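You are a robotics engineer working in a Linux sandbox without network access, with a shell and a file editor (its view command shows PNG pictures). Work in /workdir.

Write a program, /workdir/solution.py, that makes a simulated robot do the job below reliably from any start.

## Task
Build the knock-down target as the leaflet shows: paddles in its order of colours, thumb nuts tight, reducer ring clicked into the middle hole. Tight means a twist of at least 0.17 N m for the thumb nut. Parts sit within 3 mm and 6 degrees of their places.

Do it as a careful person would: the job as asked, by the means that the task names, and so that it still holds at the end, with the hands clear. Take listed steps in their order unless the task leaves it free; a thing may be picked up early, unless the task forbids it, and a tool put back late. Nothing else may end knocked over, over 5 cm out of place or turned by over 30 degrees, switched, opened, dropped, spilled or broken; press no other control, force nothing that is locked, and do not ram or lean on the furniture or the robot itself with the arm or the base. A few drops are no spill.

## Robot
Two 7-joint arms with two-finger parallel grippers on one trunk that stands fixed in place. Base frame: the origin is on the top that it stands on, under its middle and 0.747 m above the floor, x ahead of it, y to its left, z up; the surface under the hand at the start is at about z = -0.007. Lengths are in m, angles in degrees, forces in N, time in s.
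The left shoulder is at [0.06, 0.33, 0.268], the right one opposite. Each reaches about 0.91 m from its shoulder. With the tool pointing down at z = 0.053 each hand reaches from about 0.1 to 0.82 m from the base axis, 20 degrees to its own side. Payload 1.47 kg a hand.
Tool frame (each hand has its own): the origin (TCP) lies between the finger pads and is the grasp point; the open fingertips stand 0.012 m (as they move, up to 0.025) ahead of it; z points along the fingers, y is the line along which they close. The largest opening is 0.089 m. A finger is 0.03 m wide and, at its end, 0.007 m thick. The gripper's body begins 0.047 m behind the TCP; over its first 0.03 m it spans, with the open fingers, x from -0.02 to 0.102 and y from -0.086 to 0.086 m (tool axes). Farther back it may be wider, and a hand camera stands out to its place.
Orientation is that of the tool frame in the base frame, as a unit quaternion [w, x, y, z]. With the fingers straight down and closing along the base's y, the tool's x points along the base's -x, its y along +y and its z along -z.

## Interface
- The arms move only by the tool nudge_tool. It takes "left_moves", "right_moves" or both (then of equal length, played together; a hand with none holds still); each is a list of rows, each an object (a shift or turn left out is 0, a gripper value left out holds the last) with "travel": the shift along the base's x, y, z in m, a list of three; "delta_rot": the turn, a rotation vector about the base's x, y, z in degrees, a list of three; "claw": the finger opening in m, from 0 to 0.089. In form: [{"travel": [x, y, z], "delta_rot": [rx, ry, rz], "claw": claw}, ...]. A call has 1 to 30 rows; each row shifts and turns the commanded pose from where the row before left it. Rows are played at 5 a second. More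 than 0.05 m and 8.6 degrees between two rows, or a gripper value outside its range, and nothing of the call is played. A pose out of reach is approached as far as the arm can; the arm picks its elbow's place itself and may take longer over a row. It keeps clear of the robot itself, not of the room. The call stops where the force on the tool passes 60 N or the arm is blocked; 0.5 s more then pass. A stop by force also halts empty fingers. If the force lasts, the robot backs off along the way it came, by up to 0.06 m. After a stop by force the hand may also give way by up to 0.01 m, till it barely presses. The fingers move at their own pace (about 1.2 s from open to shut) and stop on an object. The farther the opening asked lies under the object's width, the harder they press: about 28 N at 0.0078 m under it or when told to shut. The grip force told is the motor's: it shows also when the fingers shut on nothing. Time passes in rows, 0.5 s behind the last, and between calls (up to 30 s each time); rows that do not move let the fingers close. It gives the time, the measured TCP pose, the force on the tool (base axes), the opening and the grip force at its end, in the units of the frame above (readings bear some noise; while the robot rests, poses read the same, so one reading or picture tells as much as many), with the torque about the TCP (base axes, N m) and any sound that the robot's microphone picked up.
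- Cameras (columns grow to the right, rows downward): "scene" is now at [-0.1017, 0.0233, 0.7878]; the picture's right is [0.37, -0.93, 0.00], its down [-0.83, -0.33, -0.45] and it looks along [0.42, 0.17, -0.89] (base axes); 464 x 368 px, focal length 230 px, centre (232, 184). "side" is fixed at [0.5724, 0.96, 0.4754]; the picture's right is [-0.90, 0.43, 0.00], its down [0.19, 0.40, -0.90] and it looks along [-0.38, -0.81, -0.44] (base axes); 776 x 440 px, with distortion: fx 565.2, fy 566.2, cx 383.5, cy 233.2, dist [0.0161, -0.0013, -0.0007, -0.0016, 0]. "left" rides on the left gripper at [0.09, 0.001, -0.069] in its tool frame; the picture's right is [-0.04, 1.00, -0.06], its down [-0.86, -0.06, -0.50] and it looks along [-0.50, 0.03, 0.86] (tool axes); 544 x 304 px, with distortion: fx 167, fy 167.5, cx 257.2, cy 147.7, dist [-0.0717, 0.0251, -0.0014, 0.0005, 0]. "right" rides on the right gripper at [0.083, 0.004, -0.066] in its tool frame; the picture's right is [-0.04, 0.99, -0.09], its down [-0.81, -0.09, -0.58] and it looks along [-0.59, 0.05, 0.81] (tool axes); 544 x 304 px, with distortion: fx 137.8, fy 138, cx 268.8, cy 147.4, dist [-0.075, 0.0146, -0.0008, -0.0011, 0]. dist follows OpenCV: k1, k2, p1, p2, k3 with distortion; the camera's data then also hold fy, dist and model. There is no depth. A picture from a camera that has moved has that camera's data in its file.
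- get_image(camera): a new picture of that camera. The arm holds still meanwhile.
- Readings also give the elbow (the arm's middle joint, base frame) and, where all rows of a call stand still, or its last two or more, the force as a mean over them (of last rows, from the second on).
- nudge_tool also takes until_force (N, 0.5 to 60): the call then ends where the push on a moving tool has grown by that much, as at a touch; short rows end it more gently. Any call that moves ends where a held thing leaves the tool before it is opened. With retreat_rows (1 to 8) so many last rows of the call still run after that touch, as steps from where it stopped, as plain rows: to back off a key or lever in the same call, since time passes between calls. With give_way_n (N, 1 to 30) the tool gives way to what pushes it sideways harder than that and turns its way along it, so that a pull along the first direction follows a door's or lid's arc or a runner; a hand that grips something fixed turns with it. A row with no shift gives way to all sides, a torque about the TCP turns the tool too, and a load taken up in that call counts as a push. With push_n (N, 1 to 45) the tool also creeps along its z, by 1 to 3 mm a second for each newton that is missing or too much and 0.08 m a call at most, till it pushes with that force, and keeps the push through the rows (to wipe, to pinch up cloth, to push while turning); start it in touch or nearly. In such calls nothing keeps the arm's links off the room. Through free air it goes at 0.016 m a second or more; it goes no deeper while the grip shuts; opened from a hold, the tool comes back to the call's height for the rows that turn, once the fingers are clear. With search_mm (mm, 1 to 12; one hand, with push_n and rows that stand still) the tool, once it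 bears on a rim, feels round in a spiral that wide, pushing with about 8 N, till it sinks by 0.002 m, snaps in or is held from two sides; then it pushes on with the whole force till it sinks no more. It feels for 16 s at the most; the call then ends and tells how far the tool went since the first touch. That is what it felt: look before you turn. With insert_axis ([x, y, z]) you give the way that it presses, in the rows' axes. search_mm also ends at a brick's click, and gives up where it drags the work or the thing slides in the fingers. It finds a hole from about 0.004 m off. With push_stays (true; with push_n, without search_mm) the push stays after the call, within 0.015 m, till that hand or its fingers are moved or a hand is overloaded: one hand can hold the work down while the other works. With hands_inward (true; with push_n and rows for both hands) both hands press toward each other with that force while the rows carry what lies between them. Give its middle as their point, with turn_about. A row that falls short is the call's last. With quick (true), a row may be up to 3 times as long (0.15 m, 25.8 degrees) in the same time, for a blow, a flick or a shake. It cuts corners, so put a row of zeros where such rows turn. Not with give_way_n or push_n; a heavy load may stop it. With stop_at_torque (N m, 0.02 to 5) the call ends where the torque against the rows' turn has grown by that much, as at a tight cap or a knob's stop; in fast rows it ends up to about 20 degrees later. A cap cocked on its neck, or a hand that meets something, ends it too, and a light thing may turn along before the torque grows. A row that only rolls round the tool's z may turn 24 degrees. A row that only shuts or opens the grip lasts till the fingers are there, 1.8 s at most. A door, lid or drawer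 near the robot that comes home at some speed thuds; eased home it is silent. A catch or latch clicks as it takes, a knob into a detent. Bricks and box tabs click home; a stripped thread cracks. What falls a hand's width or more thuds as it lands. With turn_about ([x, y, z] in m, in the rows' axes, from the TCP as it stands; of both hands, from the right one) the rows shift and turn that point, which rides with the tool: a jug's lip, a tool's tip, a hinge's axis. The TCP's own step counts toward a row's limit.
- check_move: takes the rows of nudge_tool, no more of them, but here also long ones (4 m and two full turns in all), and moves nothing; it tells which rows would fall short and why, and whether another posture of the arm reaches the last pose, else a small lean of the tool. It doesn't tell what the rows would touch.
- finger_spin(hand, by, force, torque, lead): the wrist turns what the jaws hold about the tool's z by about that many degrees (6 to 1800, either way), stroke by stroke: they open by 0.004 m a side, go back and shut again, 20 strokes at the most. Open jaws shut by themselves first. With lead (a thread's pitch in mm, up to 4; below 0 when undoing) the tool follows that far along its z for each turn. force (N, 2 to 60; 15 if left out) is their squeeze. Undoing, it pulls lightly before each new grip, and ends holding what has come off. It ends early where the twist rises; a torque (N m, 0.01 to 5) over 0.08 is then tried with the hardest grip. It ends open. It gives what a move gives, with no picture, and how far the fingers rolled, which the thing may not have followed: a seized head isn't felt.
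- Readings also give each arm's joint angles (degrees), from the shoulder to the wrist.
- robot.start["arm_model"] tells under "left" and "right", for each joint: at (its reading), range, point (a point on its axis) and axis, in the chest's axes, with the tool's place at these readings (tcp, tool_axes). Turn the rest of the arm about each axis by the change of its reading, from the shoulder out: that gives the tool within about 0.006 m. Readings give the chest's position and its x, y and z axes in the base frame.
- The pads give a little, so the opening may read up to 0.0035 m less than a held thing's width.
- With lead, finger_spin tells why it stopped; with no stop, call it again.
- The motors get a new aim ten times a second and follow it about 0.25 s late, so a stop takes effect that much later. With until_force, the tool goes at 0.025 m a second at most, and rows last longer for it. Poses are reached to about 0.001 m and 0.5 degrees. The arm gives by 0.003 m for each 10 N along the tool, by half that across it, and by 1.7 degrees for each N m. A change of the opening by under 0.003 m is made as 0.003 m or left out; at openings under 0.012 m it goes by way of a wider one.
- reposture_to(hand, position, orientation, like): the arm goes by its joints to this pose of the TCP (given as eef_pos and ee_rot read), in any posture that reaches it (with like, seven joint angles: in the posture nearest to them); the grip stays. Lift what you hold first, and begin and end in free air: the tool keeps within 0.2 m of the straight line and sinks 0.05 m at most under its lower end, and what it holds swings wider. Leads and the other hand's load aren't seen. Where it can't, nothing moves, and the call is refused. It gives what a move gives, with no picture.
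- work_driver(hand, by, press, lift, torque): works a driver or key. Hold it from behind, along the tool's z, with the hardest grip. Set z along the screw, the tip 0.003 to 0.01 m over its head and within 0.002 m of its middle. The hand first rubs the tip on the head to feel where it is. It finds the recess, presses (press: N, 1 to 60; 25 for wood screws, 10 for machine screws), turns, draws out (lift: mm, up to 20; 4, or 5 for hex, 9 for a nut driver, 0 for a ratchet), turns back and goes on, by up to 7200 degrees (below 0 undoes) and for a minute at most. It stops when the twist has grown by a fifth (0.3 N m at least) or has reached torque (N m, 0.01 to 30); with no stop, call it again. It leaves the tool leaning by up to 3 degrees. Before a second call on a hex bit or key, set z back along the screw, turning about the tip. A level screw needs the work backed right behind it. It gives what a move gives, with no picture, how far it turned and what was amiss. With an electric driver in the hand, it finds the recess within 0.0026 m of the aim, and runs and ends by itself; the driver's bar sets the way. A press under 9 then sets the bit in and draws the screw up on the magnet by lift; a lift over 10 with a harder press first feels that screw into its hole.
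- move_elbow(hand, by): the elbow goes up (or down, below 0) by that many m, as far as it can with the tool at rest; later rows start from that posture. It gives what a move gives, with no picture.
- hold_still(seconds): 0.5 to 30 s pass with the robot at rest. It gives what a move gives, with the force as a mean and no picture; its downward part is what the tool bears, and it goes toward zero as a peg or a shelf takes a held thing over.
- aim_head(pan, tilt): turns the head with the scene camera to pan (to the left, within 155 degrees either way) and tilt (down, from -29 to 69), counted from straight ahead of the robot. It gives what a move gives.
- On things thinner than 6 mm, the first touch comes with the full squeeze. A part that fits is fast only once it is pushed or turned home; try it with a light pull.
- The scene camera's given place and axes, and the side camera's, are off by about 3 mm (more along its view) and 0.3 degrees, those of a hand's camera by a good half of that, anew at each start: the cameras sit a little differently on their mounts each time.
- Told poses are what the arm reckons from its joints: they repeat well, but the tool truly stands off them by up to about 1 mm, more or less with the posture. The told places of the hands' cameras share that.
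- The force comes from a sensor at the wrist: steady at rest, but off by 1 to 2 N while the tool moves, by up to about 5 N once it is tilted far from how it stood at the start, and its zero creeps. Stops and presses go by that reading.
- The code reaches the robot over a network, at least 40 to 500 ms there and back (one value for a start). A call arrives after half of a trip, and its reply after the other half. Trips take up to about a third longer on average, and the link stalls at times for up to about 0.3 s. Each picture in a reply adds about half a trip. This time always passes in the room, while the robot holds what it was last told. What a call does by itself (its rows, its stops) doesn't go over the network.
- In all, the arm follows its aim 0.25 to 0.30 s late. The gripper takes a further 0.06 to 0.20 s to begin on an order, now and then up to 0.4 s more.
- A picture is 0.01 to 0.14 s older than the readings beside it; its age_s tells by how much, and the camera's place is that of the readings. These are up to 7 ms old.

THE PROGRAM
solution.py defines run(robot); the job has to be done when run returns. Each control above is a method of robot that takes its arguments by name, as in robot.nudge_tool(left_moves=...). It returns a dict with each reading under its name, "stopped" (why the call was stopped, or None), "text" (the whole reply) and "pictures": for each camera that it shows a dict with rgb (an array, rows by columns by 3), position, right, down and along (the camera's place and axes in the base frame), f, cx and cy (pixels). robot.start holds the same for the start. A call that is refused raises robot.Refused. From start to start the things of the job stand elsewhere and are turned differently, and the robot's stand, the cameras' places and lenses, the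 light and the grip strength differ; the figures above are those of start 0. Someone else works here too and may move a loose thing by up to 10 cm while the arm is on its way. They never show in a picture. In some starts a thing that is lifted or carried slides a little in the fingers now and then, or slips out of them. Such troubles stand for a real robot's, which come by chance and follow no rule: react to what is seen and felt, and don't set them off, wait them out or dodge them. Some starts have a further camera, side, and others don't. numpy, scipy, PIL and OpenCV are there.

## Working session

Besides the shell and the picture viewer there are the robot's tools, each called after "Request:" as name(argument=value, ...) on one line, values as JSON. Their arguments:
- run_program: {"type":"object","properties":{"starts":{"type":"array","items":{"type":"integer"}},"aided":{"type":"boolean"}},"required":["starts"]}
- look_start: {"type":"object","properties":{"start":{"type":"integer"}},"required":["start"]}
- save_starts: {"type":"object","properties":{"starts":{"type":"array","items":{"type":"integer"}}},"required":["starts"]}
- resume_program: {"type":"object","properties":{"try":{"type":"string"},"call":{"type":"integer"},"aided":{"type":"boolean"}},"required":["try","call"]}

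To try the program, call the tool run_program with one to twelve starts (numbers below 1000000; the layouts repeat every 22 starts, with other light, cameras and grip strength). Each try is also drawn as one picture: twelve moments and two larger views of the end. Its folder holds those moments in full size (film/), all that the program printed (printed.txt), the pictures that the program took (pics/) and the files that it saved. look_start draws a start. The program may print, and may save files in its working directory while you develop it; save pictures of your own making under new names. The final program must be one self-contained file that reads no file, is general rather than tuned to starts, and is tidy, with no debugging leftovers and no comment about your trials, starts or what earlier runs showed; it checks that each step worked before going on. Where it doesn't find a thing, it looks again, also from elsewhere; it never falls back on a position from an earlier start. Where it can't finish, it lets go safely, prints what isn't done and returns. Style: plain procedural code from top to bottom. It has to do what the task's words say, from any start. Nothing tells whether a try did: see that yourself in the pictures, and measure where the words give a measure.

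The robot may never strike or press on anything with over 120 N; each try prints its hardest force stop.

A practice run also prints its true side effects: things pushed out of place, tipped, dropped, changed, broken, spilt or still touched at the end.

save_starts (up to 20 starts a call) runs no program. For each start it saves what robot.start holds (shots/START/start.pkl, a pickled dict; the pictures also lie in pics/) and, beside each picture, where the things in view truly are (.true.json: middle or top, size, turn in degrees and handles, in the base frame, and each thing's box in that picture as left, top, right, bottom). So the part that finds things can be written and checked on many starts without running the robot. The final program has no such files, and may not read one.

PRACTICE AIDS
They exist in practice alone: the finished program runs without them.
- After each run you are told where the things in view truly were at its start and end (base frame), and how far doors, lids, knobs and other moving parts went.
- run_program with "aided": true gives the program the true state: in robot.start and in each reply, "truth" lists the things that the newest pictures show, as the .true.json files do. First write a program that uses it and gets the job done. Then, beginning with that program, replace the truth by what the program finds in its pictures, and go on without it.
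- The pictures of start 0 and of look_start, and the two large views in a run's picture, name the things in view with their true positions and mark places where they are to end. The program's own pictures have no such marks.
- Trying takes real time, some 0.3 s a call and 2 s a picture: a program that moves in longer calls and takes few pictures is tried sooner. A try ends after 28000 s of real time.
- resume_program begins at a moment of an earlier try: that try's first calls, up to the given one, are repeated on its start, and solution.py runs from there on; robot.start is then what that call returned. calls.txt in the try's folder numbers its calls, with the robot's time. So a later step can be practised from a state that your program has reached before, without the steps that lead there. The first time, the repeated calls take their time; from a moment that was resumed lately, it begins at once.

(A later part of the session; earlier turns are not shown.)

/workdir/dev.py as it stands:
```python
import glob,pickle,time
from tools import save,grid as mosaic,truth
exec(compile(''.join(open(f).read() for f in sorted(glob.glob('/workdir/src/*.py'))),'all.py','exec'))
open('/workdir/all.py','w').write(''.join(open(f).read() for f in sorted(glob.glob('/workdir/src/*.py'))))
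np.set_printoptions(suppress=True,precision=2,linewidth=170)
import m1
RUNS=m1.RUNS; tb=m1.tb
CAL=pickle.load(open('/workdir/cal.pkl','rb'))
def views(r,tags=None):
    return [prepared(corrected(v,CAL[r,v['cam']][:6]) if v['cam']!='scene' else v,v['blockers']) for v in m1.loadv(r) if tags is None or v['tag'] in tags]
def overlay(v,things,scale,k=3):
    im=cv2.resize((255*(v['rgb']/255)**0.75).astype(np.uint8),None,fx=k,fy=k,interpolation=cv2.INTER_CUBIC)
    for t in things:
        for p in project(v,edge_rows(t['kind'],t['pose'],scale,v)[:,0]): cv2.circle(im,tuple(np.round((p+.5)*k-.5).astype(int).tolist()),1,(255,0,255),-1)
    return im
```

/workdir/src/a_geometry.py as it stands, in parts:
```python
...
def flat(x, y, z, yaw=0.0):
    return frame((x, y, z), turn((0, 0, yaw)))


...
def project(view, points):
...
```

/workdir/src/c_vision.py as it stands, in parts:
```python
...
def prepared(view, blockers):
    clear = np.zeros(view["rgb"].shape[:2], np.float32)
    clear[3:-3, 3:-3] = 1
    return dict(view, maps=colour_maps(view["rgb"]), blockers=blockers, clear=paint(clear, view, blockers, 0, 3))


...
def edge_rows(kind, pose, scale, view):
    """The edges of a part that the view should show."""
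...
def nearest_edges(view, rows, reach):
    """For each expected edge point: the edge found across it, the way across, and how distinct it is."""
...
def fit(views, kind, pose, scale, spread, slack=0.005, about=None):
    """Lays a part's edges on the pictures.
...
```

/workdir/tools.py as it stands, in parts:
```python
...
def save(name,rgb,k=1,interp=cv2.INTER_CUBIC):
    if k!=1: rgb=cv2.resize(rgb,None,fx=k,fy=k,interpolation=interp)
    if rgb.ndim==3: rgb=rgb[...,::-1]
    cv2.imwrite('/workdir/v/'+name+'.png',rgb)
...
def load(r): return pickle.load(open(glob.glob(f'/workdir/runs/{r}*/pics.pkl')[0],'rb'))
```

```bash
cd /workdir; grep -v '^ *[0-9]* *[0-9.]* *\. ' runs/018_start1/log.txt | grep -v "      = fit" | cut -c1-210 | head -90
```

```text
   2    2.4 > park left
   4    9.2 > park right
   7   13.0   = fit back sup 1.00 d [-0.2 -9.6  0. ] r[ 0.   0.  -1.1] at [291.8 208.4   0. ] y2.9 t0.0 TRUE [297. 209.] y-87.0 t0 z[-0.006, 0.055]
   7   13.0   = fit back sup 1.00 d [-0.2  0.3  0. ] r[ 0.   0.  -1.1] at [291.8 208.3   0. ] y2.9 t0.0 TRUE [297. 209.] y-87.0 t0 z[-0.006, 0.055]
   7   13.0   = fit back sup 1.00 d [-0.2  0.3  0. ] r[0.  0.  2.8] at [291.8 208.3   0. ] y2.8 t0.0 TRUE [297. 209.] y-87.0 t0 z[-0.006, 0.055]
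   7   13.0   > ready left
  15   29.7   = look #0
  18   34.0   = look #1
  21   40.5   = look #2
  24   44.6   = look #3
  27   46.9   = look #4
  27   46.9   = fit back sup 0.62 d [-3.1  1.2 -6.5] r[ 0.   0.  -1.7] at [306.7 193.6  -6.5] y2.3 t0.0 TRUE [297. 209.] y-87.0 t0 z[-0.006, 0.055]
  27   46.9   = fit back sup 0.96 d [-4.3  2.7 -6.5] r[ 0.   0.  -1.7] at [297.5 209.2  -6.5] y2.3 t0.0 TRUE [297. 209.] y-87.0 t0 z[-0.006, 0.055]
  27   46.9   = fit back sup 0.96 d [-2.3  0.7 -6.7] r[ 0.   0.  -1.7] at [297.5 209.2  -6.7] y2.3 t0.0 TRUE [297. 209.] y-87.0 t0 z[-0.006, 0.055]
  31   60.5   = fit back sup 0.96 d [0. 0. 0.] r[ 0.  0. -0.] at [297.5 209.2  -6.5] y2.3 t0.0 TRUE [297. 209.] y-87.0 t0 z[-0.006, 0.055]
  32   62.0 = calibrate level -6.0 scale 1.061 mount [-0.6  1.  -0.7] [-0.1 -0.   0. ] back [297.5 209.2   0. ] y2.3 t0.0
  32   62.0 > park left
  37   70.8   = fit back sup 1.00 d [-0.2 -9.6  0. ] r[ 0.   0.  -1.1] at [291.8 208.4   0. ] y2.9 t0.0 TRUE [297. 209.] y-87.0 t0 z[-0.006, 0.055]
  37   70.8   = fit back sup 1.00 d [-0.2  0.3  0. ] r[ 0.   0.  -1.1] at [291.8 208.3   0. ] y2.9 t0.0 TRUE [297. 209.] y-87.0 t0 z[-0.006, 0.055]
  37   70.8   = fit back sup 1.00 d [-0.2  0.3  0. ] r[0.  0.  2.8] at [291.8 208.3   0. ] y2.8 t0.0 TRUE [297. 209.] y-87.0 t0 z[-0.006, 0.055]
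  37   70.8   > ready right
  45   85.6   = look #5
  48   89.9   = look #6
  51   96.3   = look #7
  54  100.6   = look #8
  57  103.0   = look #9
  57  103.0   = fit back sup 0.88 d [ -8.2 -14.9  -1.7] r[ 0.   0.  -1.4] at [297.6 209.5  -1.7] y2.6 t0.0 TRUE [297. 209.] y-87.0 t0 z[-0.006, 0.055]
  57  103.0   = fit back sup 0.92 d [-2.2  3.1 -2.4] r[ 0.   0.  -1.4] at [297.7 209.5  -2.4] y2.6 t0.0 TRUE [297. 209.] y-87.0 t0 z[-0.006, 0.055]
  57  103.0   = fit back sup 0.92 d [-0.2  1.1 -2.5] r[ 0.   0.  -1.4] at [297.7 209.5  -2.5] y2.6 t0.0 TRUE [297. 209.] y-87.0 t0 z[-0.006, 0.055]
  61  117.5   = fit back sup 0.92 d [ 0. -0.  0.] r[ 0.  0. -0.] at [297.7 209.5  -2.4] y2.5 t0.0 TRUE [297. 209.] y-87.0 t0 z[-0.006, 0.055]
  62  119.0 = calibrate level -5.7 scale 1.049 mount [-1.2 -2.6  1.2] [-0.3  0.   0.1] back [297.7 209.5   0. ] y2.5 t0.0
  62  119.0 > survey
  62  119.0   > ready right
  70  128.2   = look #10
  73  131.0   = look #11
  76  133.8   = look #12
  79  136.6   = look #13
  82  139.2   = look #14
  82  139.2     = fit plate sup 0.76 d [-0.1 -0.1  0. ] r[0.  0.  0.2] at [269.9 427.9   0. ] y88.2 t0.0 TRUE [270. 428.] y-2.0 t0 z[-0.006, 0.018]
  82  139.2   = find_parts plate ['0.71 ']
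  82  139.2     = fit strip sup 0.94 d [-0.5  1.   0. ] r[ 0.   0.  -1.2] at [475.5 213.    0. ] y-1.2 t0.0 TRUE [476. 213.] y-91.0 t0 z[-0.006, 0.007]
  82  139.2   = find_parts strip ['0.91 ']
  82  139.2     = fit bar sup 0.94 d [ 0.4 -0.6  0. ] r[0.  0.  0.9] at [486.4 -38.6   0. ] y8.9 t0.0 TRUE [487. -39.] y-81.0 t0 z[-0.006, 0.006]
  82  139.2     = fit bar sup 0.39 d [-1.  -3.4  0. ] r[ 0.   0.  -3.5] at [ 387.  -285.4    0. ] y8.5 t0.0 TRUE [487. -39.] y-81.0 t0 z[-0.006, 0.006]
  82  139.2     = fit bar sup 0.26 d [ 5.2 -1.   0. ] r[0.  0.  4.2] at [ 505.2 -163.     0. ] y8.2 t0.0 TRUE [487. -39.] y-81.0 t0 z[-0.006, 0.006]
  82  139.2     = fit bar sup 0.38 d [ 0.2 -1.8  0. ] r[ 0.   0.  -1.8] at [514.2 322.2   0. ] y2.2 t0.0 TRUE [487. -39.] y-81.0 t0 z[-0.006, 0.006]
  82  139.2     = fit bar sup 0.25 d [-0.5  3.3  0. ] r[ 0.   0.  -1.3] at [421.5 453.3   0. ] y-1.3 t0.0 TRUE [487. -39.] y-81.0 t0 z[-0.006, 0.006]
  82  139.2     = fit bar sup 0.21 d [-0.4 -0.5  0. ] r[ 0.   0.  -2.2] at [599.6 425.5   0. ] y97.8 t0.0 TRUE [487. -39.] y-81.0 t0 z[-0.006, 0.006]
  82  139.2     = fit bar sup 0.38 d [2.1 1.  0. ] r[0.  0.  2.1] at [522.1 107.    0. ] y2.1 t0.0 TRUE [487. -39.] y-81.0 t0 z[-0.006, 0.006]
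  82  139.2   = find_parts bar ['0.91 ']
  82  139.2     = fit paddle sup 0.62 d [0.2 0.4 0. ] r[ 0.   0.  -0.7] at [260.2 -41.6   0. ] y169.3 t0.0 TRUE [261. -42.] y80.0 t0 z[-0.006, 0.005]
  82  139.2     = fit paddle sup 0.80 d [-0.8 -0.3  0. ] r[0.  0.  0.5] at [ 273.2 -110.3    0. ] y20.5 t0.0 TRUE [ 273. -111.] y-69.0 t0 z[-0.006, 0.005]
  82  139.2     = fit paddle sup 0.66 d [-1.2 -0.2  0. ] r[0.  0.  4.6] at [382.8 -72.2   0. ] y-5.4 t0.0 TRUE [383. -72.] y-96.0 t0 z[-0.006, 0.005]
  82  139.2     = fit paddle sup 0.69 d [0.7 0.7 0. ] r[0. 0. 4.] at [366.7  16.7   0. ] y-176.0 t0.0 TRUE [368.  16.] y95.0 t0 z[-0.006, 0.005]
  82  139.2     = fit paddle sup 0.69 d [-0.2 -0.8  0. ] r[0.  0.  4.2] at [135.8  45.2   0. ] y14.2 t0.0 TRUE [135.  45.] y-75.0 t0 z[-0.006, 0.005]
  82  139.2     = fit paddle sup 0.30 d [1.2 2.  0. ] r[ 0.   0.  -1.6] at [501.2 172.    0. ] y-91.6 t0.0 TRUE [368.  16.] y95.0 t0 z[-0.006, 0.005]
  82  139.2     = fit paddle sup 0.07 d [-1.1  2.   0. ] r[ 0.   0.  -2.7] at [598.9 130.    0. ] y-92.7 t0.0 TRUE [368.  16.] y95.0 t0 z[-0.006, 0.005]
  82  139.2     = fit paddle sup 0.08 d [-1.7  3.6  0. ] r[0.  0.  6.2] at [600.3 107.6   0. ] y96.2 t0.0 TRUE [368.  16.] y95.0 t0 z[-0.006, 0.005]
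  82  139.2     = fit paddle sup 0.29 d [ 0.2 -5.9  0. ] r[ 0.   0.  -0.9] at [500.2 132.1   0. ] y-90.9 t0.0 TRUE [368.  16.] y95.0 t0 z[-0.006, 0.005]
  82  139.2     = fit paddle sup 0.17 d [1.6 0.9 0. ] r[ 0.  0. -7.] at [307.6 348.9   0. ] y173.0 t0.0 TRUE [368.  16.] y95.0 t0 z[-0.006, 0.005]
  82  139.2     = fit paddle sup 0.27 d [ 1.  -4.9  0. ] r[0.  0.  2.2] at [271.  343.1   0. ] y-177.8 t0.0 TRUE [135.  45.] y-75.0 t0 z[-0.006, 0.005]
  82  139.2     = fit paddle sup 0.07 d [-0.2 -0.8  0. ] r[ 0.   0.  -0.9] at [325.8 -86.8   0. ] y-150.9 t0.0 TRUE [ 273. -111.] y-69.0 t0 z[-0.006, 0.005]
  82  139.2     = fit paddle sup 0.10 d [ 1.2 -0.6  0. ] r[0.  0.  1.5] at [301.2 -70.6   0. ] y-88.5 t0.0 TRUE [ 273. -111.] y-69.0 t0 z[-0.006, 0.005]
  82  139.2     = fit paddle sup 0.21 d [-1.7  0.2  0. ] r[ 0.  0. -1.] at [458.3 102.2   0. ] y-171.0 t0.0 TRUE [368.  16.] y95.0 t0 z[-0.006, 0.005]
  82  139.2     = fit paddle sup 0.31 d [ 0.4 -2.8  0. ] r[0.  0.  2.3] at [324.4 345.2   0. ] y-177.7 t0.0 TRUE [368.  16.] y95.0 t0 z[-0.006, 0.005]
  82  139.2     = fit paddle sup 0.08 d [ 4.5 -2.3  0. ] r[0. 0. 2.] at [196.5  49.7   0. ] y-178.0 t0.0 TRUE [135.  45.] y-75.0 t0 z[-0.006, 0.005]
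  82  139.2   = find_parts paddle ['0.81 red', '0.74 orange', '0.73 orange', '0.73 yellow', '0.72 yellow']
  82  139.2     = fit ring sup 0.86 d [-0.   0.4  0. ] r[0. 0. 0.] at [ 432.  -123.6    0. ] y0.0 t0.0 
  82  139.2   = find_parts ring ['0.88 ']
  82  139.2     = fit nut sup 0.84 d [ 1.2 -0.   0. ] r[0. 0. 0.] at [425.2  98.    0. ] y0.0 t0.0 TRUE [410. 136.] y-160.0 t0 z[-0.006, 0.011]
  82  139.2     = fit nut sup 0.74 d [0.5 0.7 0. ] r[0. 0. 0.] at [432.5 294.7   0. ] y0.0 t0.0 TRUE [432. 295.] y174.0 t0 z[-0.006, 0.011]
  82  139.2     = fit nut sup 0.81 d [-0.2  0.6  0. ] r[0. 0. 0.] at [409.8 136.6   0. ] y0.0 t0.0 TRUE [410. 136.] y-160.0 t0 z[-0.006, 0.011]
  82  139.2     = fit nut sup 0.70 d [1.2 0.9 0. ] r[0. 0. 0.] at [409.2 226.9   0. ] y0.0 t0.0 TRUE [409. 227.] y-174.0 t0 z[-0.006, 0.011]
  82  139.2   = find_parts nut ['0.84 ', '0.80 ', '0.78 ', '0.75 ']
  82  139.2     = fit spacer sup 1.00 d [-1.2 -0.2  0. ] r[0. 0. 0.] at [198.8 169.8   0. ] y0.0 t0.0 TRUE [199. 169.] y179.0 t0 z[-0.006, 0.032]
  82  139.2     = fit spacer sup 0.88 d [0.9 0.7 0. ] r[0. 0. 0.] at [224.9  34.7   0. ] y0.0 t0.0 TRUE [225.  34.] y178.0 t0 z[-0.006, 0.032]
  82  139.2     = fit spacer sup 0.70 d [-0.4 -0.7  0. ] r[0. 0. 0.] at [135.6 191.3   0. ] y0.0 t0.0 TRUE [135. 191.] y158.0 t0 z[-0.006, 0.032]
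  82  139.2     = fit spacer sup 1.00 d [ 1.6 -1.8  0. ] r[0. 0. 0.] at [183.6 266.2   0. ] y0.0 t0.0 TRUE [183. 266.] y-142.0 t0 z[-0.006, 0.032]
  82  139.2     = fit spacer sup 0.23 d [0.1 4.  0. ] r[0. 0. 0.] at [ 134.1 -268.     0. ] y0.0 t0.0 TRUE [225.  34.] y178.0 t0 z[-0.006, 0.032]
  82  139.2     = fit spacer sup 0.20 d [ 1.  -3.5  0. ] r[0. 0. 0.] at [137.  282.5   0. ] y0.0 t0.0 TRUE [183. 266.] y-142.0 t0 z[-0.006, 0.032]
  82  139.2     = fit spacer sup 0.29 d [-2.1 -1.6  0. ] r[0. 0. 0.] at [435.9 274.4   0. ] y0.0 t0.0 TRUE [183. 266.] y-142.0 t0 z[-0.006, 0.032]
  82  139.2     = fit spacer sup 0.06 d [0.5 2.8 0. ] r[0. 0. 0.] at [142.5 348.8   0. ] y0.0 t0.0 TRUE [183. 266.] y-142.0 t0 z[-0.006, 0.032]
  82  139.2     = fit spacer sup 0.10 d [-0.6 -1.   0. ] r[0. 0. 0.] at [643.4 569.    0. ] y0.0 t0.0 TRUE [183. 266.] y-142.0 t0 z[-0.006, 0.032]
  82  139.2     = fit spacer sup 0.30 d [-0.7 -0.5  0. ] r[0. 0. 0.] at [ 341.3 -224.5    0. ] y0.0 t0.0 TRUE [225.  34.] y178.0 t0 z[-0.006, 0.032]
  82  139.2     = fit spacer sup 0.12 d [-5.9 -0.   0. ] r[0. 0. 0.] at [656.1 126.    0. ] y0.0 t0.0 TRUE [225.  34.] y178.0 t0 z[-0.006, 0.032]
  82  139.2     = fit spacer sup 0.43 d [-0.9  0.7  0. ] r[0. 0. 0.] at [ 323.1 -227.3    0. ] y0.0 t0.0 TRUE [225.  34.] y178.0 t0 z[-0.006, 0.032]
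  82  139.2   = find_parts spacer ['0.93 ', '0.86 ', '0.83 ', '0.74 ']
  85  155.3   = look #15
  85  155.3 = read_leaflet ['yellow', 'orange', 'red', 'orange', 'yellow']
  85  155.3 > mount strip (28, 0, 8)
```

View /workdir/runs/018_start1/film.png

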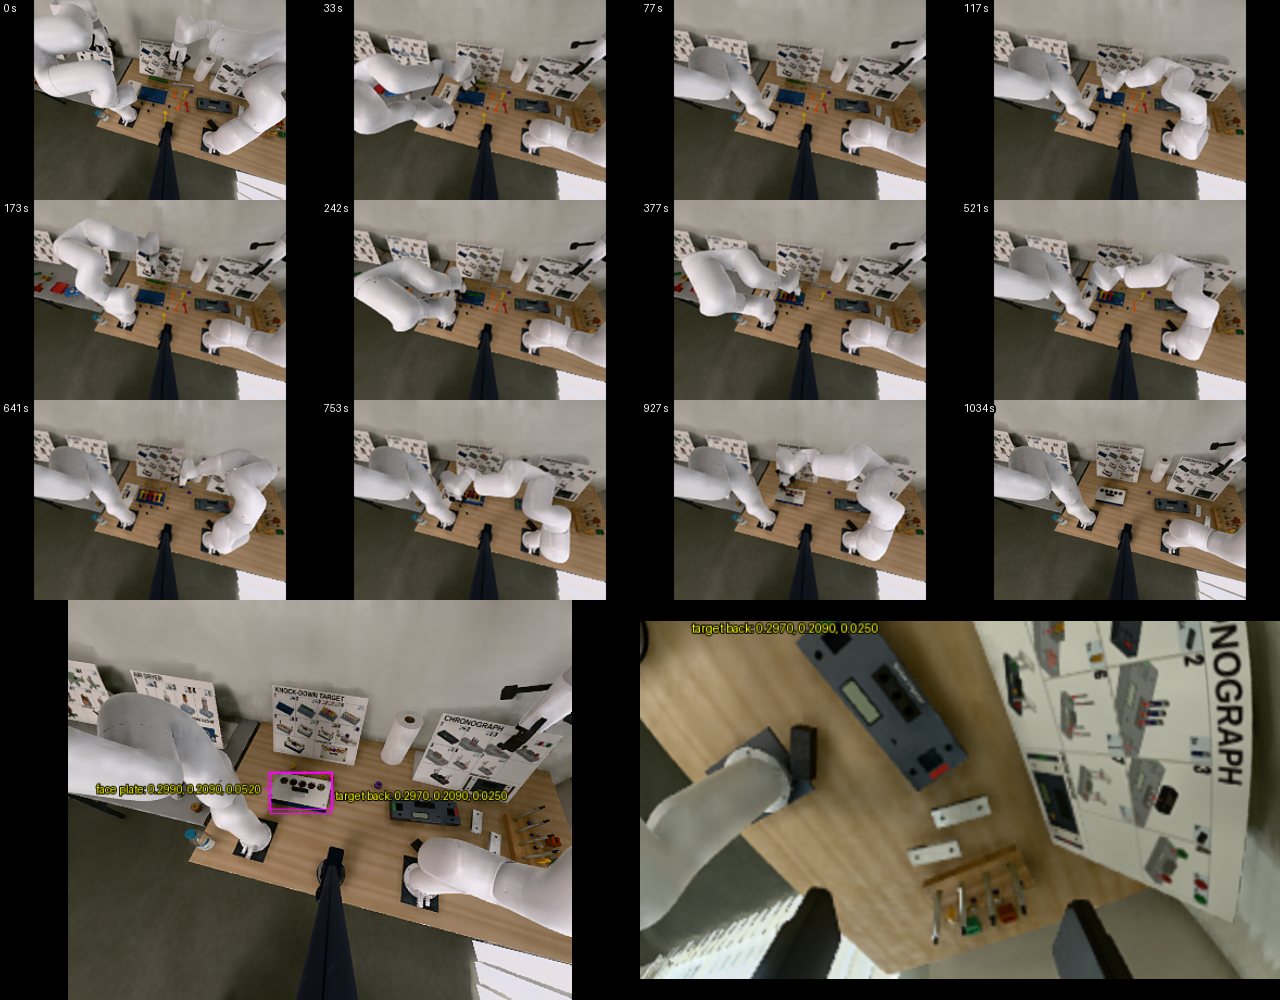

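```bash
cd /workdir && cat > lg.sh <<'E'
# lg.sh RUNDIR from to [all]: log lines by call number
f=$(ls -d runs/$1*|head -1)/log.txt
awk -v a=$2 -v b=$3 '$1>=a && $1<=b' $f | if [ "$4" ]; then cat; else grep -v '^ *[0-9]* *[0-9.]* *\. '; fi | sed -E 's/ +/ /g; s/\[ /[/g; s/ \]/]/g; s/^ //; s/^([0-9]+) [0-9.]+/\1/; s/ t0\.0//; s/until_force/uf/; s/nudge //; s/[{}'"'"']//g' | cut -c1-${W:-200}
E
sh lg.sh 018 85 700 | grep -E "mount|plan|seen_in|height|!!!" | cut -c1-150 | head -90
```

```text
85 > mount strip (28, 0, 8)
94 = plan left grasp [475.5 213. 29.6] y-91.2 release [327. 210.8 38.] y-87.5 t0.0 checks 3
107 = seen_in_hand sup 0.90 [0.4 0. 1.] r[0. -1. 0.]
111 = seen_in_hand sup 0.80 [0.6 -0. -1.3] r[0. 1.3 -0.]
118 = height_above -0.2
118 = height_above -0.2
122 > mount paddle (-0.3, 80, 20)
128 = plan left grasp [127.6 43.1 27.5] y14.2 release [286. 291. 48.5] y2.2 t0.0 checks 3
141 = seen_in_hand sup 0.55 [0.2 -0. 0.4] r[-0. -0.2 0.]
145 = seen_in_hand sup 0.89 [3.3 0. -1.7] r[-0. 2. 0.]
152 = height_above 11.2
153 = height_above 0.1
157 > mount paddle (-0.3, 40, 20)
163 = plan left grasp [375.1 17.3 27.5] y-176.0 release [287.5 248. 48.5] y2.4 t0.0 checks 3
176 = seen_in_hand sup 0.82 [1.1 0. -1.1] r[0. 0.7 0.]
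180 = seen_in_hand sup 1.00 [2.4 0. -2.1] r[-0. 2.5 -0.]
187 = height_above 10.9
188 = height_above -0.1
192 > mount paddle (-0.3, 0, 20)
198 = plan left grasp [265.3 -113.3 27.5] y20.5 release [289.3 206.3 48.5] y2.3 t0.0 checks 3
211 = seen_in_hand sup 0.72 [3.2 -0. -2.] r[-0. 2.6 0.]
215 = seen_in_hand sup 0.96 [3. 0. -2.2] r[-0. 2.8 0.]
222 = height_above -0.0
222 = height_above -0.0
226 > mount paddle (-0.3, -40, 20)
232 = plan left grasp [268.4 -43.2 27.5] y169.3 release [291.3 165.3 48.5] y2.3 t0.0 checks 3
245 = seen_in_hand sup 0.88 [0.9 0. -1.] r[0. 0.5 -0.]
249 = seen_in_hand sup 1.00 [1.9 0. 0.7] r[0. -0.3 -0.]
252 = height_above 5.7
253 = height_above 2.6
253 !!! insert the paddle does not go into its place
255 !!! back_off the paddle slipped out of the fingers
281 > mount paddle (-0.3, -40, 20)
286 = plan right grasp [272.8 -16.5 27.5] y10.3 release [291.2 165.8 48.5] y-177.8 t0.0 checks 3
299 = seen_in_hand sup 0.92 [1.6 -0. -1.1] r[0. 1.2 0.]
303 = seen_in_hand sup 0.93 [1.5 -0. -1.2] r[0. 1.5 0.]
310 = height_above 4.3
311 = height_above 1.7
311 !!! insert the paddle does not go into its place
336 > mount paddle (-0.3, -40, 20)
341 = plan right grasp [271.9 -16.2 27.5] y10.7 release [291.1 167.1 48.5] y-177.5 t0.0 checks 3
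354 = seen_in_hand sup 0.83 [1.5 -0. -0.7] r[0. 1.2 0.]
358 = seen_in_hand sup 0.99 [2.7 -0. -1.] r[0. 1.9 -0.]
362 = height_above 0.1
362 = height_above 0.1
366 > mount paddle (-0.3, -80, 20)
372 = plan right grasp [374. -71.6 27.5] y-5.5 release [292.6 125.1 48.5] y2.5 t0.0 checks 3
385 = seen_in_hand sup 0.82 [0.5 -0. 0.4] r[0. -0.2 0.]
389 = seen_in_hand sup 1.00 [1.8 -0. 0.] r[0. 2.4 0.]
392 = height_above -0.2
392 = height_above -0.2
396 > mount bar (-40, 0, 30.5)
402 = plan right grasp [486. -38.6 27.5] y99.0 release [255.7 207.3 59.5] y92.5 t0.0 checks 3
415 = seen_in_hand sup 0.95 [0.7 0. -1.2] r[-0. -0.1 0.]
419 = seen_in_hand sup 0.83 [1.2 -0. -0.6] r[-0. 0.7 0.]
426 = height_above 0.2
426 = height_above 0.2
430 > mount spacer (53, -108, 8)
436 = plan right grasp [224.7 34.4 46.5] y60.0 release [358.2 99. 54.9] y122.6 t0.0 checks 3
449 = seen_in_hand sup 1.00 [-0.1 0. 0.] r[0. 0. -0.]
453 = seen_in_hand sup 1.00 [-0.3 -0. 0.3] r[0. -0.3 0.]
458 = height_above 16.0
458 = height_above 16.0
462 > mount spacer (-53, -108, 8)
468 = plan right grasp [198.8 169.6 46.5] y75.0 release [247.4 93.8 54.9] y62.6 t0.0 checks 3
481 = seen_in_hand sup 1.00 [-0. -0. 0.1] r[0. -0.1 0.]
485 = seen_in_hand sup 1.00 [-0.4 0. -0.] r[0. -0.2 0.]
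489 = height_above 16.0
489 = height_above 16.0
493 > mount spacer (-53, 108, 8)
499 = plan right grasp [182.9 266.1 46.5] y0.0 release [237.5 320. 54.9] y-57.5 t0.0 checks 3
512 = seen_in_hand sup 1.00 [0.2 0. -0.1] r[0. 0.4 0.]
516 = seen_in_hand sup 1.00 [-0.2 0. 0.] r[0. -0.1 -0.]
521 = height_above 16.2
521 = height_above 16.2
525 > mount spacer (53, 108, 8)
540 = plan right grasp [135.6 190.9 46.5] y60.0 release [347.9 325.5 54.9] y-147.4 t0.0 checks 12
553 = seen_in_hand sup 1.00 [-0.5 0. 0.3] r[-0. -0.1 0.]
557 = seen_in_hand sup 1.00 [-0.5 -0. -0.] r[0. -0.4 -0.]
560 = height_above 51.9
561 = height_above 0.2
565 > mount plate (0, 0, 44)
574 = plan left grasp [269. 419.4 31.7] y-1.7 release [289. 209.8 77.9] y-87.5 t0.0 checks 3
587 = seen_in_hand sup 0.74 [1.4 0. -1.5] r[0. -0.3 0.]
591 = seen_in_hand sup 0.56 [0.9 -0. -2.] r[-0. -0.2 -0.]
595 = height_above 15.0
596 = height_above 0.1
600 > mount nut (53, -108, 47)
606 = plan left grasp [410.1 136.4 29.6] y-90.0 release [359.4 96.9 78.9] y77.4 t0.0 checks 3
608 !!! mount the back is no longer where it was
```

```bash
cd /workdir; W=190 sh lg.sh 018 128 157 all; echo; W=190 sh lg.sh 018 246 255 all
```

```text
128 = plan left grasp [127.6 43.1 27.5] y14.2 release [286. 291. 48.5] y2.2 t0.0 checks 3
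130 = look #21
130 = fit back sup 0.74 d [0.8 0.2 0.] r[0. 0. 0.1] at [298.6 207.7 0.] y2.2 TRUE [297. 209.] y-87.0 t0 z[-0.006, 0.055]
130 > pick left paddle 
131 . l 1 [298.1 208.1 190.1] y-27.2 t0.2 F [0.0, -0.1, 0.0] M [0.01, 0.0, 0.0] g 0.07 0.1
132 . l 7 [126.7 42.4 177.5] y14.1 t0.5 F [0.2, -0.5, 0.1] M [0.07, 0.04, 0.0] g 0.07 0.1
133 . l 2 [127.4 42.2 112.7] y14.0 t0.3 F [-0.2, -0.2, -0.1] M [0.03, -0.03, 0.0] g 0.07 0.0
135 = look #22
135 = fit paddle sup 0.57 d [1.6 -0.6 0.] r[0. 0. -1.] at [261.4 -43.4 0.] y169.0 TRUE [261. -42.] y80.0 t0 z[-0.006, 0.005]
135 = fit paddle sup 0.89 d [-1.9 -0.4 0.] r[0. 0. 4.6] at [133.9 44.8 0.] y14.6 TRUE [135. 45.] y-75.0 t0 z[-0.006, 0.005]
135 = fit paddle sup 0.16 d [1.8 5.3 0.] r[0. 0. 0.5] at [233.6 -61.6 0.] y90.5 TRUE [261. -42.] y80.0 t0 z[-0.006, 0.005]
135 = fit paddle sup 0.14 d [0.2 3.2 0.] r[0. 0. -2.5] at [194. 56.3 0.] y177.5 TRUE [135. 45.] y-75.0 t0 z[-0.006, 0.005]
135 = find_parts paddle [0.82 yellow, 0.69 orange]
136 . l 1 [127.4 42.3 112.6] y14.0 t0.3 F [-0.2, -0.2, -0.1] M [0.03, -0.02, 0.0] g 0.0228 0.0
137 . l 14 uf: 6 [126. 42.2 47.7] y14.6 t0.2 F [-0.2, -0.3, 0.0] M [0.05, -0.03, 0.0] g 0.0228 0.1
138 . l 7 uf: 6 [125.8 42.2 26.9] y14.5 t0.3 F [-0.1, -0.3, 0.0] M [0.05, -0.02, 0.0] g 0.0228 0.1
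139 . l 1 [125.8 42.2 26.8] y14.5 t0.3 F [-0.2, -0.2, 0.0] M [0.04, -0.03, 0.0] g 0.0128 22.2
141 = look #23
141 = fit paddle sup 0.55 d [0.2 0.1 -0.4] r[-0.1 0.2 -0.] at [134.2 44.3 -0.4] y14.5 t0.3 TRUE [135. 45.] y-75.0 t0 z[-0.006, 0.005]
141 = seen_in_hand sup 0.55 [0.2 -0. 0.4] r[-0. -0.2 0.]
142 . l 5 [126.1 42.9 112.1] y14.6 t0.2 F [-0.1, -0.2, -0.5] M [0.04, -0.02, 0.0] g 0.0128 22.0
142 > carry left
143 . l 9 [286.3 291.8 111.9] y2.4 t0.3 F [-0.2, -0.3, -0.2] M [0.04, -0.03, 0.0] g 0.0128 22.4
145 = look #24
145 = fit paddle sup 0.89 d [3.3 0.1 1.7] r[0.1 -2. -0.] at [298.2 291.9 86.9] y2.4 t2.0 TRUE [296. 292.] y-87.0 t0 z[0.079, 0.09]
145 = seen_in_hand sup 0.89 [3.3 0. -1.7] r[-0. 2. 0.]
145 = fit back sup 0.72 d [-0.7 -1.2 0.] r[0. 0. 0.2] at [297.9 206.5 0.] y2.4 TRUE [297. 209.] y-87.0 t0 z[-0.006, 0.055]
145 > insert left paddle (-0.3, 80, 20)
146 . l 10 uf: 6 [285.7 289.4 64.9] y2.4 t0.2 F [-0.1, 1.3, -0.4] M [0.08, -0.01, -0.05] g 0.0128 22.7
147 . l 1 [286. 289.4 61.8] y2.4 t0.1 F [0.0, 0.3, 0.0] M [0.04, 0.03, -0.02] g 0.0128 21.7
148 . l 1 [286.1 289.4 61.9] y2.4 t0.2 F [0.0, 0.1, -0.3] M [0.04, 0.02, -0.01] g 0.0128 22.7
149 . l 1 [285.7 290.8 61.7] y2.5 t0.2 F [0.0, -0.3, -0.3] M [0.05, 0.01, 0.0] g 0.0128 21.7
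150 . l 1 [285.7 290.8 61.7] y2.4 t0.2 F [0.0, -0.2, -0.2] M [0.03, 0.0, 0.0] g 0.0128 22.9
151 . l 1 [284.9 289.5 61.7] y2.4 t0.2 F [0.2, 0.6, -0.2] M [0.06, -0.01, -0.03] g 0.0128 22.2
152 . l 15 uf: 6 [285.4 289.6 59.] y2.4 t0.1 F [-0.3, 0.0, 0.6] M [0.03, 0.02, -0.01] g 0.0128 22.2 stopped in row 5 (left hand): the force on the tool changed by as much as was asked; the c
152 = height_above 11.2
153 . l 3 push_n: 8, search_mm: 4 [283.7 291.5 47.9] y0.5 t0.1 F [0.9, -0.2, -0.1] M [0.04, -0.05, 0.02] g 0.0128 21.9 the left tool went since the first touch: [-0.0017, 0.0021, -0.011] sto
153 = height_above 0.1
153 > let_go left
154 . l 1 [283.6 291.6 47.8] y0.5 t0.1 F [0.0, -0.3, 0.0] M [0.06, 0.0, 0.0] g 0.0208 0.1
155 . l 5 [283.7 291.5 138.] y0.5 t0.2 F [-0.2, -0.2, -0.1] M [0.03, -0.02, 0.0] g 0.0208 0.1
155 > check_seated left paddle (-0.3, 80, 20)
157 = look #25
157 = fit paddle sup 1.00 d [-0.6 1.7 0.] r[0. 0. -1.5] at [293.5 292. 21.] y0.9 TRUE [293. 292.] y-89.0 t0 z[0.015, 0.026]
157 > mount paddle (-0.3, 40, 20)
157 > ready left

246 . l 5 [268.3 -44.1 113.3] y169.6 t0.1 F [0.1, -0.2, -0.3] M [0.04, 0.01, -0.01] g 0.0128 20.1
246 > carry left
247 . l 25 [291.2 166.2 112.7] y2.3 t0.3 F [0.0, -0.2, -0.2] M [0.04, 0.01, 0.0] g 0.0128 20.7
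249 = look #39
249 = fit paddle sup 1.00 d [1.9 0.1 -0.7] r[-0. 0.3 -0.] at [301.9 166.3 84.1] y2.1 t0.5 TRUE [299. 167.] y-88.0 t4 z[0.073, 0.091]
249 = seen_in_hand sup 1.00 [1.9 0. 0.7] r[0. -0.3 -0.]
249 = fit back sup 0.64 d [-0.4 0.2 0.] r[0. 0. -0.] at [298.3 208.1 0.] y2.2 TRUE [297. 209.] y-87.0 t0 z[-0.006, 0.055]
249 > insert left paddle (-0.3, -40, 20)
250 . l 10 uf: 6 [291. 165.8 65.7] y2.1 t0.3 F [0.0, -0.2, -0.1] M [0.03, 0.01, 0.01] g 0.0128 20.2
251 . l 1 [291. 165.7 63.] y2.1 t0.3 F [-0.1, -0.2, 0.0] M [0.03, -0.01, 0.0] g 0.0128 20.6
252 . l 16 uf: 6 [291.1 165.7 54.6] y2.2 t0.3 F [-0.9, -0.1, 1.0] M [0.04, -0.03, 0.01] g 0.0128 21.5 stopped in row 10 (left hand): the force on the tool changed by as much as was asked; th
252 = height_above 5.7
253 . l 3 push_n: 8, search_mm: 4 [289.1 164.8 51.] y1.7 t3.2 F [0.5, 0.5, 1.1] M [0.01, 0.04, -0.01] g 0.0128 20.4 the left tool went since the first touch: [-0.0023, -0.0007, -0.0035] stop
253 = height_above 2.6
253 !!! insert the paddle does not go into its place
253 > back_off
254 . l 2 [288.4 164.9 112.9] y1.6 t3.1 F [0.0, -0.2, -0.2] M [0.04, 0.01, 0.0] g 0.0128 20.6
255 . l 25 [268.7 -37.8 112.3] y175.2 t0.2 F [-0.1, 0.0, 0.1] M [0.01, 0.01, 0.01] g 0.0044 0.0 heard: thud stopped in row 25 (left hand): the held thing left the tool; the commanded pose is
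255 !!! back_off the paddle slipped out of the fingers
255 > back_off
```

```bash
cd /workdir && sh lg.sh 018 85 700 | grep -E "fit (back|plate)" | cut -c1-105 | head -40
```

```text
96 = fit back sup 0.70 d [0.5 -1.4 0.] r[0. 0. -0.5] at [298.2 208.1 0.] y2.1 TRUE [297. 209.] y-87.0 t0 
111 = fit back sup 0.63 d [-0.3 -0.6 0.] r[0. 0. 0.1] at [297.8 207.5 0.] y2.2 TRUE [297. 209.] y-87.0 t0
130 = fit back sup 0.74 d [0.8 0.2 0.] r[0. 0. 0.1] at [298.6 207.7 0.] y2.2 TRUE [297. 209.] y-87.0 t0 z
145 = fit back sup 0.72 d [-0.7 -1.2 0.] r[0. 0. 0.2] at [297.9 206.5 0.] y2.4 TRUE [297. 209.] y-87.0 t0
165 = fit back sup 0.71 d [1. 1.5 0.] r[0. 0. -0.] at [298.9 208. 0.] y2.3 TRUE [297. 209.] y-87.0 t0 z[-
180 = fit back sup 0.72 d [-0.9 -1.3 0.] r[0. 0. -0.] at [298. 206.7 0.] y2.3 TRUE [297. 209.] y-87.0 t0 
200 = fit back sup 0.72 d [0.6 1.3 0.] r[0. 0. -0.1] at [298.6 208. 0.] y2.2 TRUE [297. 209.] y-87.0 t0 z
215 = fit back sup 0.71 d [-0.3 -0.4 0.] r[0. 0. 0.1] at [298.3 207.6 0.] y2.3 TRUE [297. 209.] y-87.0 t0
234 = fit back sup 0.74 d [0.4 0.3 0.] r[0. 0. -0.1] at [298.7 207.9 0.] y2.3 TRUE [297. 209.] y-87.0 t0 
249 = fit back sup 0.64 d [-0.4 0.2 0.] r[0. 0. -0.] at [298.3 208.1 0.] y2.2 TRUE [297. 209.] y-87.0 t0 
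281 = fit plate sup 0.77 d [0.3 0.1 0.] r[0. 0. 0.2] at [270.3 428.1 0.] y88.2 TRUE [270. 428.] y-2.0 t0 
288 = fit back sup 0.97 d [-0.6 1.5 0.] r[0. 0. 0.3] at [297.7 209.6 0.] y2.5 TRUE [297. 209.] y-87.0 t0 
303 = fit back sup 0.92 d [0.2 -0.2 0.] r[0. 0. -0.] at [297.9 209.4 0.] y2.5 TRUE [297. 209.] y-87.0 t0 
336 = fit plate sup 0.74 d [-0.7 -0.2 0.] r[0. 0. 0.3] at [269.3 427.8 0.] y88.3 TRUE [270. 428.] y-2.0 t
343 = fit back sup 0.98 d [-0.3 0.4 0.] r[0. 0. -0.] at [297.6 209.8 0.] y2.5 TRUE [297. 209.] y-87.0 t0 
358 = fit back sup 0.91 d [0.1 -0.5 0.] r[0. 0. -0.] at [297.7 209.3 0.] y2.5 TRUE [297. 209.] y-87.0 t0 
374 = fit back sup 0.97 d [0.1 0.6 0.] r[0. 0. 0.1] at [297.7 209.8 0.] y2.6 TRUE [297. 209.] y-87.0 t0 z
389 = fit back sup 0.76 d [-0.1 -0.7 0.] r[0. 0. -0.1] at [297.6 209.1 0.] y2.5 TRUE [297. 209.] y-87.0 t
404 = fit back sup 0.98 d [0.2 0.5 0.] r[0. 0. 0.1] at [297.9 209.6 0.] y2.5 TRUE [297. 209.] y-87.0 t0 z
419 = fit back sup 0.97 d [-0.3 0.1 0.] r[0. 0. 0.] at [297.6 209.6 0.] y2.6 TRUE [297. 209.] y-87.0 t0 z
438 = fit back sup 0.98 d [0.3 -0.1 0.] r[0. 0. -0.] at [297.9 209.5 0.] y2.5 TRUE [297. 209.] y-87.0 t0 
453 = fit back sup 0.94 d [-0. -0.1 0.] r[0. 0. 0.1] at [297.8 209.5 0.] y2.6 TRUE [297. 209.] y-87.0 t0 
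470 = fit back sup 0.97 d [-0. 0.3 0.] r[0. 0. -0.1] at [297.8 209.7 0.] y2.5 TRUE [297. 209.] y-87.0 t0 
485 = fit back sup 0.97 d [0.1 -0.5 0.] r[0. 0. -0.] at [297.9 209.2 0.] y2.5 TRUE [297. 209.] y-87.0 t0 
501 = fit back sup 0.97 d [0. 0.5 0.] r[0. 0. 0.1] at [297.9 209.7 0.] y2.5 TRUE [297. 209.] y-87.0 t0 z[
516 = fit back sup 0.94 d [-0.4 0.1 0.] r[0. 0. 0.1] at [297.5 209.8 0.] y2.6 TRUE [297. 209.] y-87.0 t0 
542 = fit back sup 0.99 d [0.2 -0.2 0.] r[0. 0. -0.1] at [297.8 209.6 0.] y2.5 TRUE [297. 209.] y-87.0 t0
557 = fit back sup 0.97 d [-0.4 0.6 0.] r[0. 0. -0.] at [297.4 210.2 0.] y2.5 TRUE [297. 209.] y-87.0 t0 
576 = fit back sup 0.79 d [1.8 -2.5 0.] r[0. 0. -0.1] at [299.1 207.7 0.] y2.4 TRUE [297. 209.] y-87.0 t0
581 = fit plate sup 0.68 d [2.1 0.1 0.] r[0. 0. 0.2] at [271.4 427.9 0.] y88.2 TRUE [270. 428.] y-2.0 t0 
587 = fit plate sup 0.74 d [1.4 -0. 1.5] r[0. 0.3 -0.] at [272.7 427.8 1.5] y87.8 t0.3 TRUE [270. 428.] y
591 = fit plate sup 0.56 d [0. -0.9 2.] r[0.2 0. -0.] at [298.8 205.9 86.9] y2.4 t0.1 TRUE [299. 209.] y-
591 = fit back sup 0.00 d [0. 0. 0.] r[0. 0. 0.] at [299.1 207.7 0.] y2.4 TRUE [297. 209.] y-87.0 t0 z[-0
600 = fit plate sup 0.52 d [0.9 -1.3 0.] r[0. 0. 0.] at [300.1 206.4 46.1] y2.4 TRUE [299. 209.] y-87.0 t
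608 = fit plate sup 0.42 d [0.5 1.5 0.] r[0. 0. 0.1] at [300.5 207.9 46.1] y2.5 TRUE [299. 209.] y-87.0 t
640 = fit plate sup 0.38 d [-0.8 4. 0.] r[0. 0. 0.2] at [299.2 210.3 46.1] y2.6 TRUE [299. 209.] y-87.0 t
667 = fit plate sup 0.44 d [-0.9 2.9 0.] r[0. 0. 0.2] at [299.2 209.3 46.1] y2.6 TRUE [299. 209.] y-87.0 
694 = fit plate sup 0.45 d [-0.8 2.8 0.] r[0. 0. 0.2] at [299.3 209.2 46.1] y2.6 TRUE [299. 209.] y-87.0 
```

```bash
cd /workdir && cat >> dev.py <<'E'
import functools as _ft
@_ft.lru_cache(4)
def rawviews(run): return pickle.load(open(glob.glob('/workdir/runs/%s*/views.pkl'%run if '_' not in run else '/workdir/runs/%s/views.pkl'%run)[0],'rb'))
def lv(run,k):
    v=dict(rawviews(run)[k]); v['rgb']=cv2.imdecode(v['png'],1).astype(np.float32); v['job']=types.SimpleNamespace(**pickle.loads(v['job']))
    return prepared(v,v['blockers'])
def edgeplot(v,things,scale,k=2):
    im=cv2.resize((255*(v['rgb']/255)**0.8).astype(np.uint8),None,fx=k,fy=k,interpolation=cv2.INTER_CUBIC)
    for t in things:
        rows=edge_rows(t['kind'],t['pose'],scale,v)
        if len(rows)<2: continue
        f,a,d=nearest_edges(v,rows,2); p=project(v,rows[:,0])
        al=max(.8,.0008*v['lens'][0,0]/np.linalg.norm(t['pose'][:3,3]-v['eye']))
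        for q,m,dd in zip(p,np.linalg.norm(p-f,axis=1),d): cv2.circle(im,tuple(np.round((q+.5)*k-.5).astype(int).tolist()),1,(255,0,0) if dd<=.15 else (255,0,255) if m>al else (0,255,0),-1)
    return im
E
sh lg.sh 018 295 312 | cut -c1-170;  sh lg.sh 018 549 561 all| cut -c1-190; sh lg.sh 018 596 642 | grep look
cat > t4.py <<'E'
from dev import *
R=rawviews('018'); ks=[k for k,v in enumerate(R) if v['n'] in (581,600,608,640)]
ims=[]
for k in ks:
    v=lv('018',k); j=v['job']
    p=[t for t in j.loose if t['kind']=='plate'][0]['pose'] if v['n']==581 else flat(.2985,.2093,.044*j.scale,2.5)
    f=fit([v],'plate',p,j.scale,(.01,.01,.01,0,0,3)); print(f['support'],f['pose'][:3,3]*1e3)
    ims.append(edgeplot(v,[f],j.scale,3)[:,300:1300])
save('a',mosaic(ims,2),.7)
E
python t4.py
```

```text
299 = look #47
299 = fit paddle sup 0.92 d [1.5 0.3 1.1] r[0.2 -1.2 -0.] at [266.5 -17.8 1.1] y-169.4 t1.2 TRUE [264. -18.] y101.0 t0 z[-0.006, 0.005]
299 = seen_in_hand sup 0.92 [1.6 -0. -1.1] r[0. 1.2 0.]
300 > carry right
303 = look #48
303 = fit paddle sup 0.93 d [-1.5 -0.1 1.2] r[-0.1 1.5 0.] at [297.4 167.3 86.3] y2.5 t1.7 TRUE [300. 168.] y-88.0 t3 z[0.074, 0.091]
303 = seen_in_hand sup 0.93 [1.5 -0. -1.2] r[0. 1.5 0.]
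303 = fit back sup 0.92 d [0.2 -0.2 0.] r[0. 0. -0.] at [297.9 209.4 0.] y2.5 TRUE [297. 209.] y-87.0 t0 z[-0.006, 0.055]
303 > insert right paddle (-0.3, -40, 20)
310 = height_above 4.3
311 = height_above 1.7
311 !!! insert the paddle does not go into its place
311 > back_off
549 . r 14 uf: 6 [135.4 191.1 66.4] y59.8 t0.3 F [0.5, 0.0, -0.5] M [-0.02, 0.07, 0.01] g 0.0272 0.0
550 . r 7 uf: 6 [135.9 191.6 46.3] y60.3 t0.3 F [0.3, 0.0, -0.5] M [-0.02, 0.04, 0.0] g 0.0272 0.1
551 . r 1 [135.9 191.7 46.4] y60.3 t0.3 F [0.1, 0.2, -0.2] M [-0.03, 0.01, 0.02] g 0.0168 25.1
553 = look #86
553 = fit spacer sup 1.00 d [-0.2 -0.4 -0.3] r[-0.1 0. -0.] at [135.6 190.9 -0.3] y0.3 t0.2 TRUE [135. 191.] y158.0 t0 z[-0.006, 0.032]
553 = seen_in_hand sup 1.00 [-0.5 0. 0.3] r[-0. -0.1 0.]
554 . r 5 [135.9 190.9 130.6] y60.3 t0.3 F [0.1, 0.1, -0.3] M [-0.02, 0.02, -0.01] g 0.0168 24.3
554 > carry right
555 . r 20 [347.3 324.6 130.8] y-147.6 t0.3 F [0.2, 0.0, -0.4] M [0.0, 0.02, 0.0] g 0.0168 25.0
557 = look #87
557 = fit spacer sup 1.00 d [0.4 0.3 0.] r[0.2 -0.4 0.] at [348.4 324.9 84.5] y152.4 t0.6 TRUE [349. 325.] y-50.0 t0 z[0.079, 0.117]
557 = seen_in_hand sup 1.00 [-0.5 -0. -0.] r[0. -0.4 -0.]
557 = fit back sup 0.97 d [-0.4 0.6 0.] r[0. 0. -0.] at [297.4 210.2 0.] y2.5 TRUE [297. 209.] y-87.0 t0 z[-0.006, 0.055]
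557 > insert right spacer (53, 108, 8)
558 . r 4 uf: 6 [347.5 325.3 113.5] y-147.6 t0.2 F [0.2, 0.1, -0.6] M [-0.03, 0.06, 0.0] g 0.0168 24.7
559 . r 1 [347.9 325.3 110.1] y-147.6 t0.2 F [0.5, 0.3, -0.4] M [-0.06, 0.08, 0.0] g 0.0168 25.2
560 . r 30 uf: 6 [347.8 325.7 106.7] y-147.6 t0.2 F [0.2, -0.3, -0.8] M [-0.01, 0.05, -0.02] g 0.0168 25.0 stopped in row 8 (right hand): the force on the tool changed by as much as was aske
560 = height_above 51.9
561 . r 3 push_n: 8, search_mm: 4 [346.5 325.2 55.] y-147.7 t0.6 F [0.2, -0.2, 0.5] M [-0.01, 0.07, 0.0] g 0.0168 24.4 the right tool went since the first touch: [-0.0012, -0.0005, -0.0378] 
561 = height_above 0.2
561 > let_go right
600 = look #93
608 = look #94
621 = look #95
624 = look #96
627 = look #97
630 = look #98
633 = look #99
640 = look #100
0.9265536723163842 [271.09 428.01   1.82]
0.9427609427609428 [298.79 207.55  48.34]
0.9722222222222222 [299.84 208.48  48.37]
0.678714859437751 [298.65 208.92  45.58]
```

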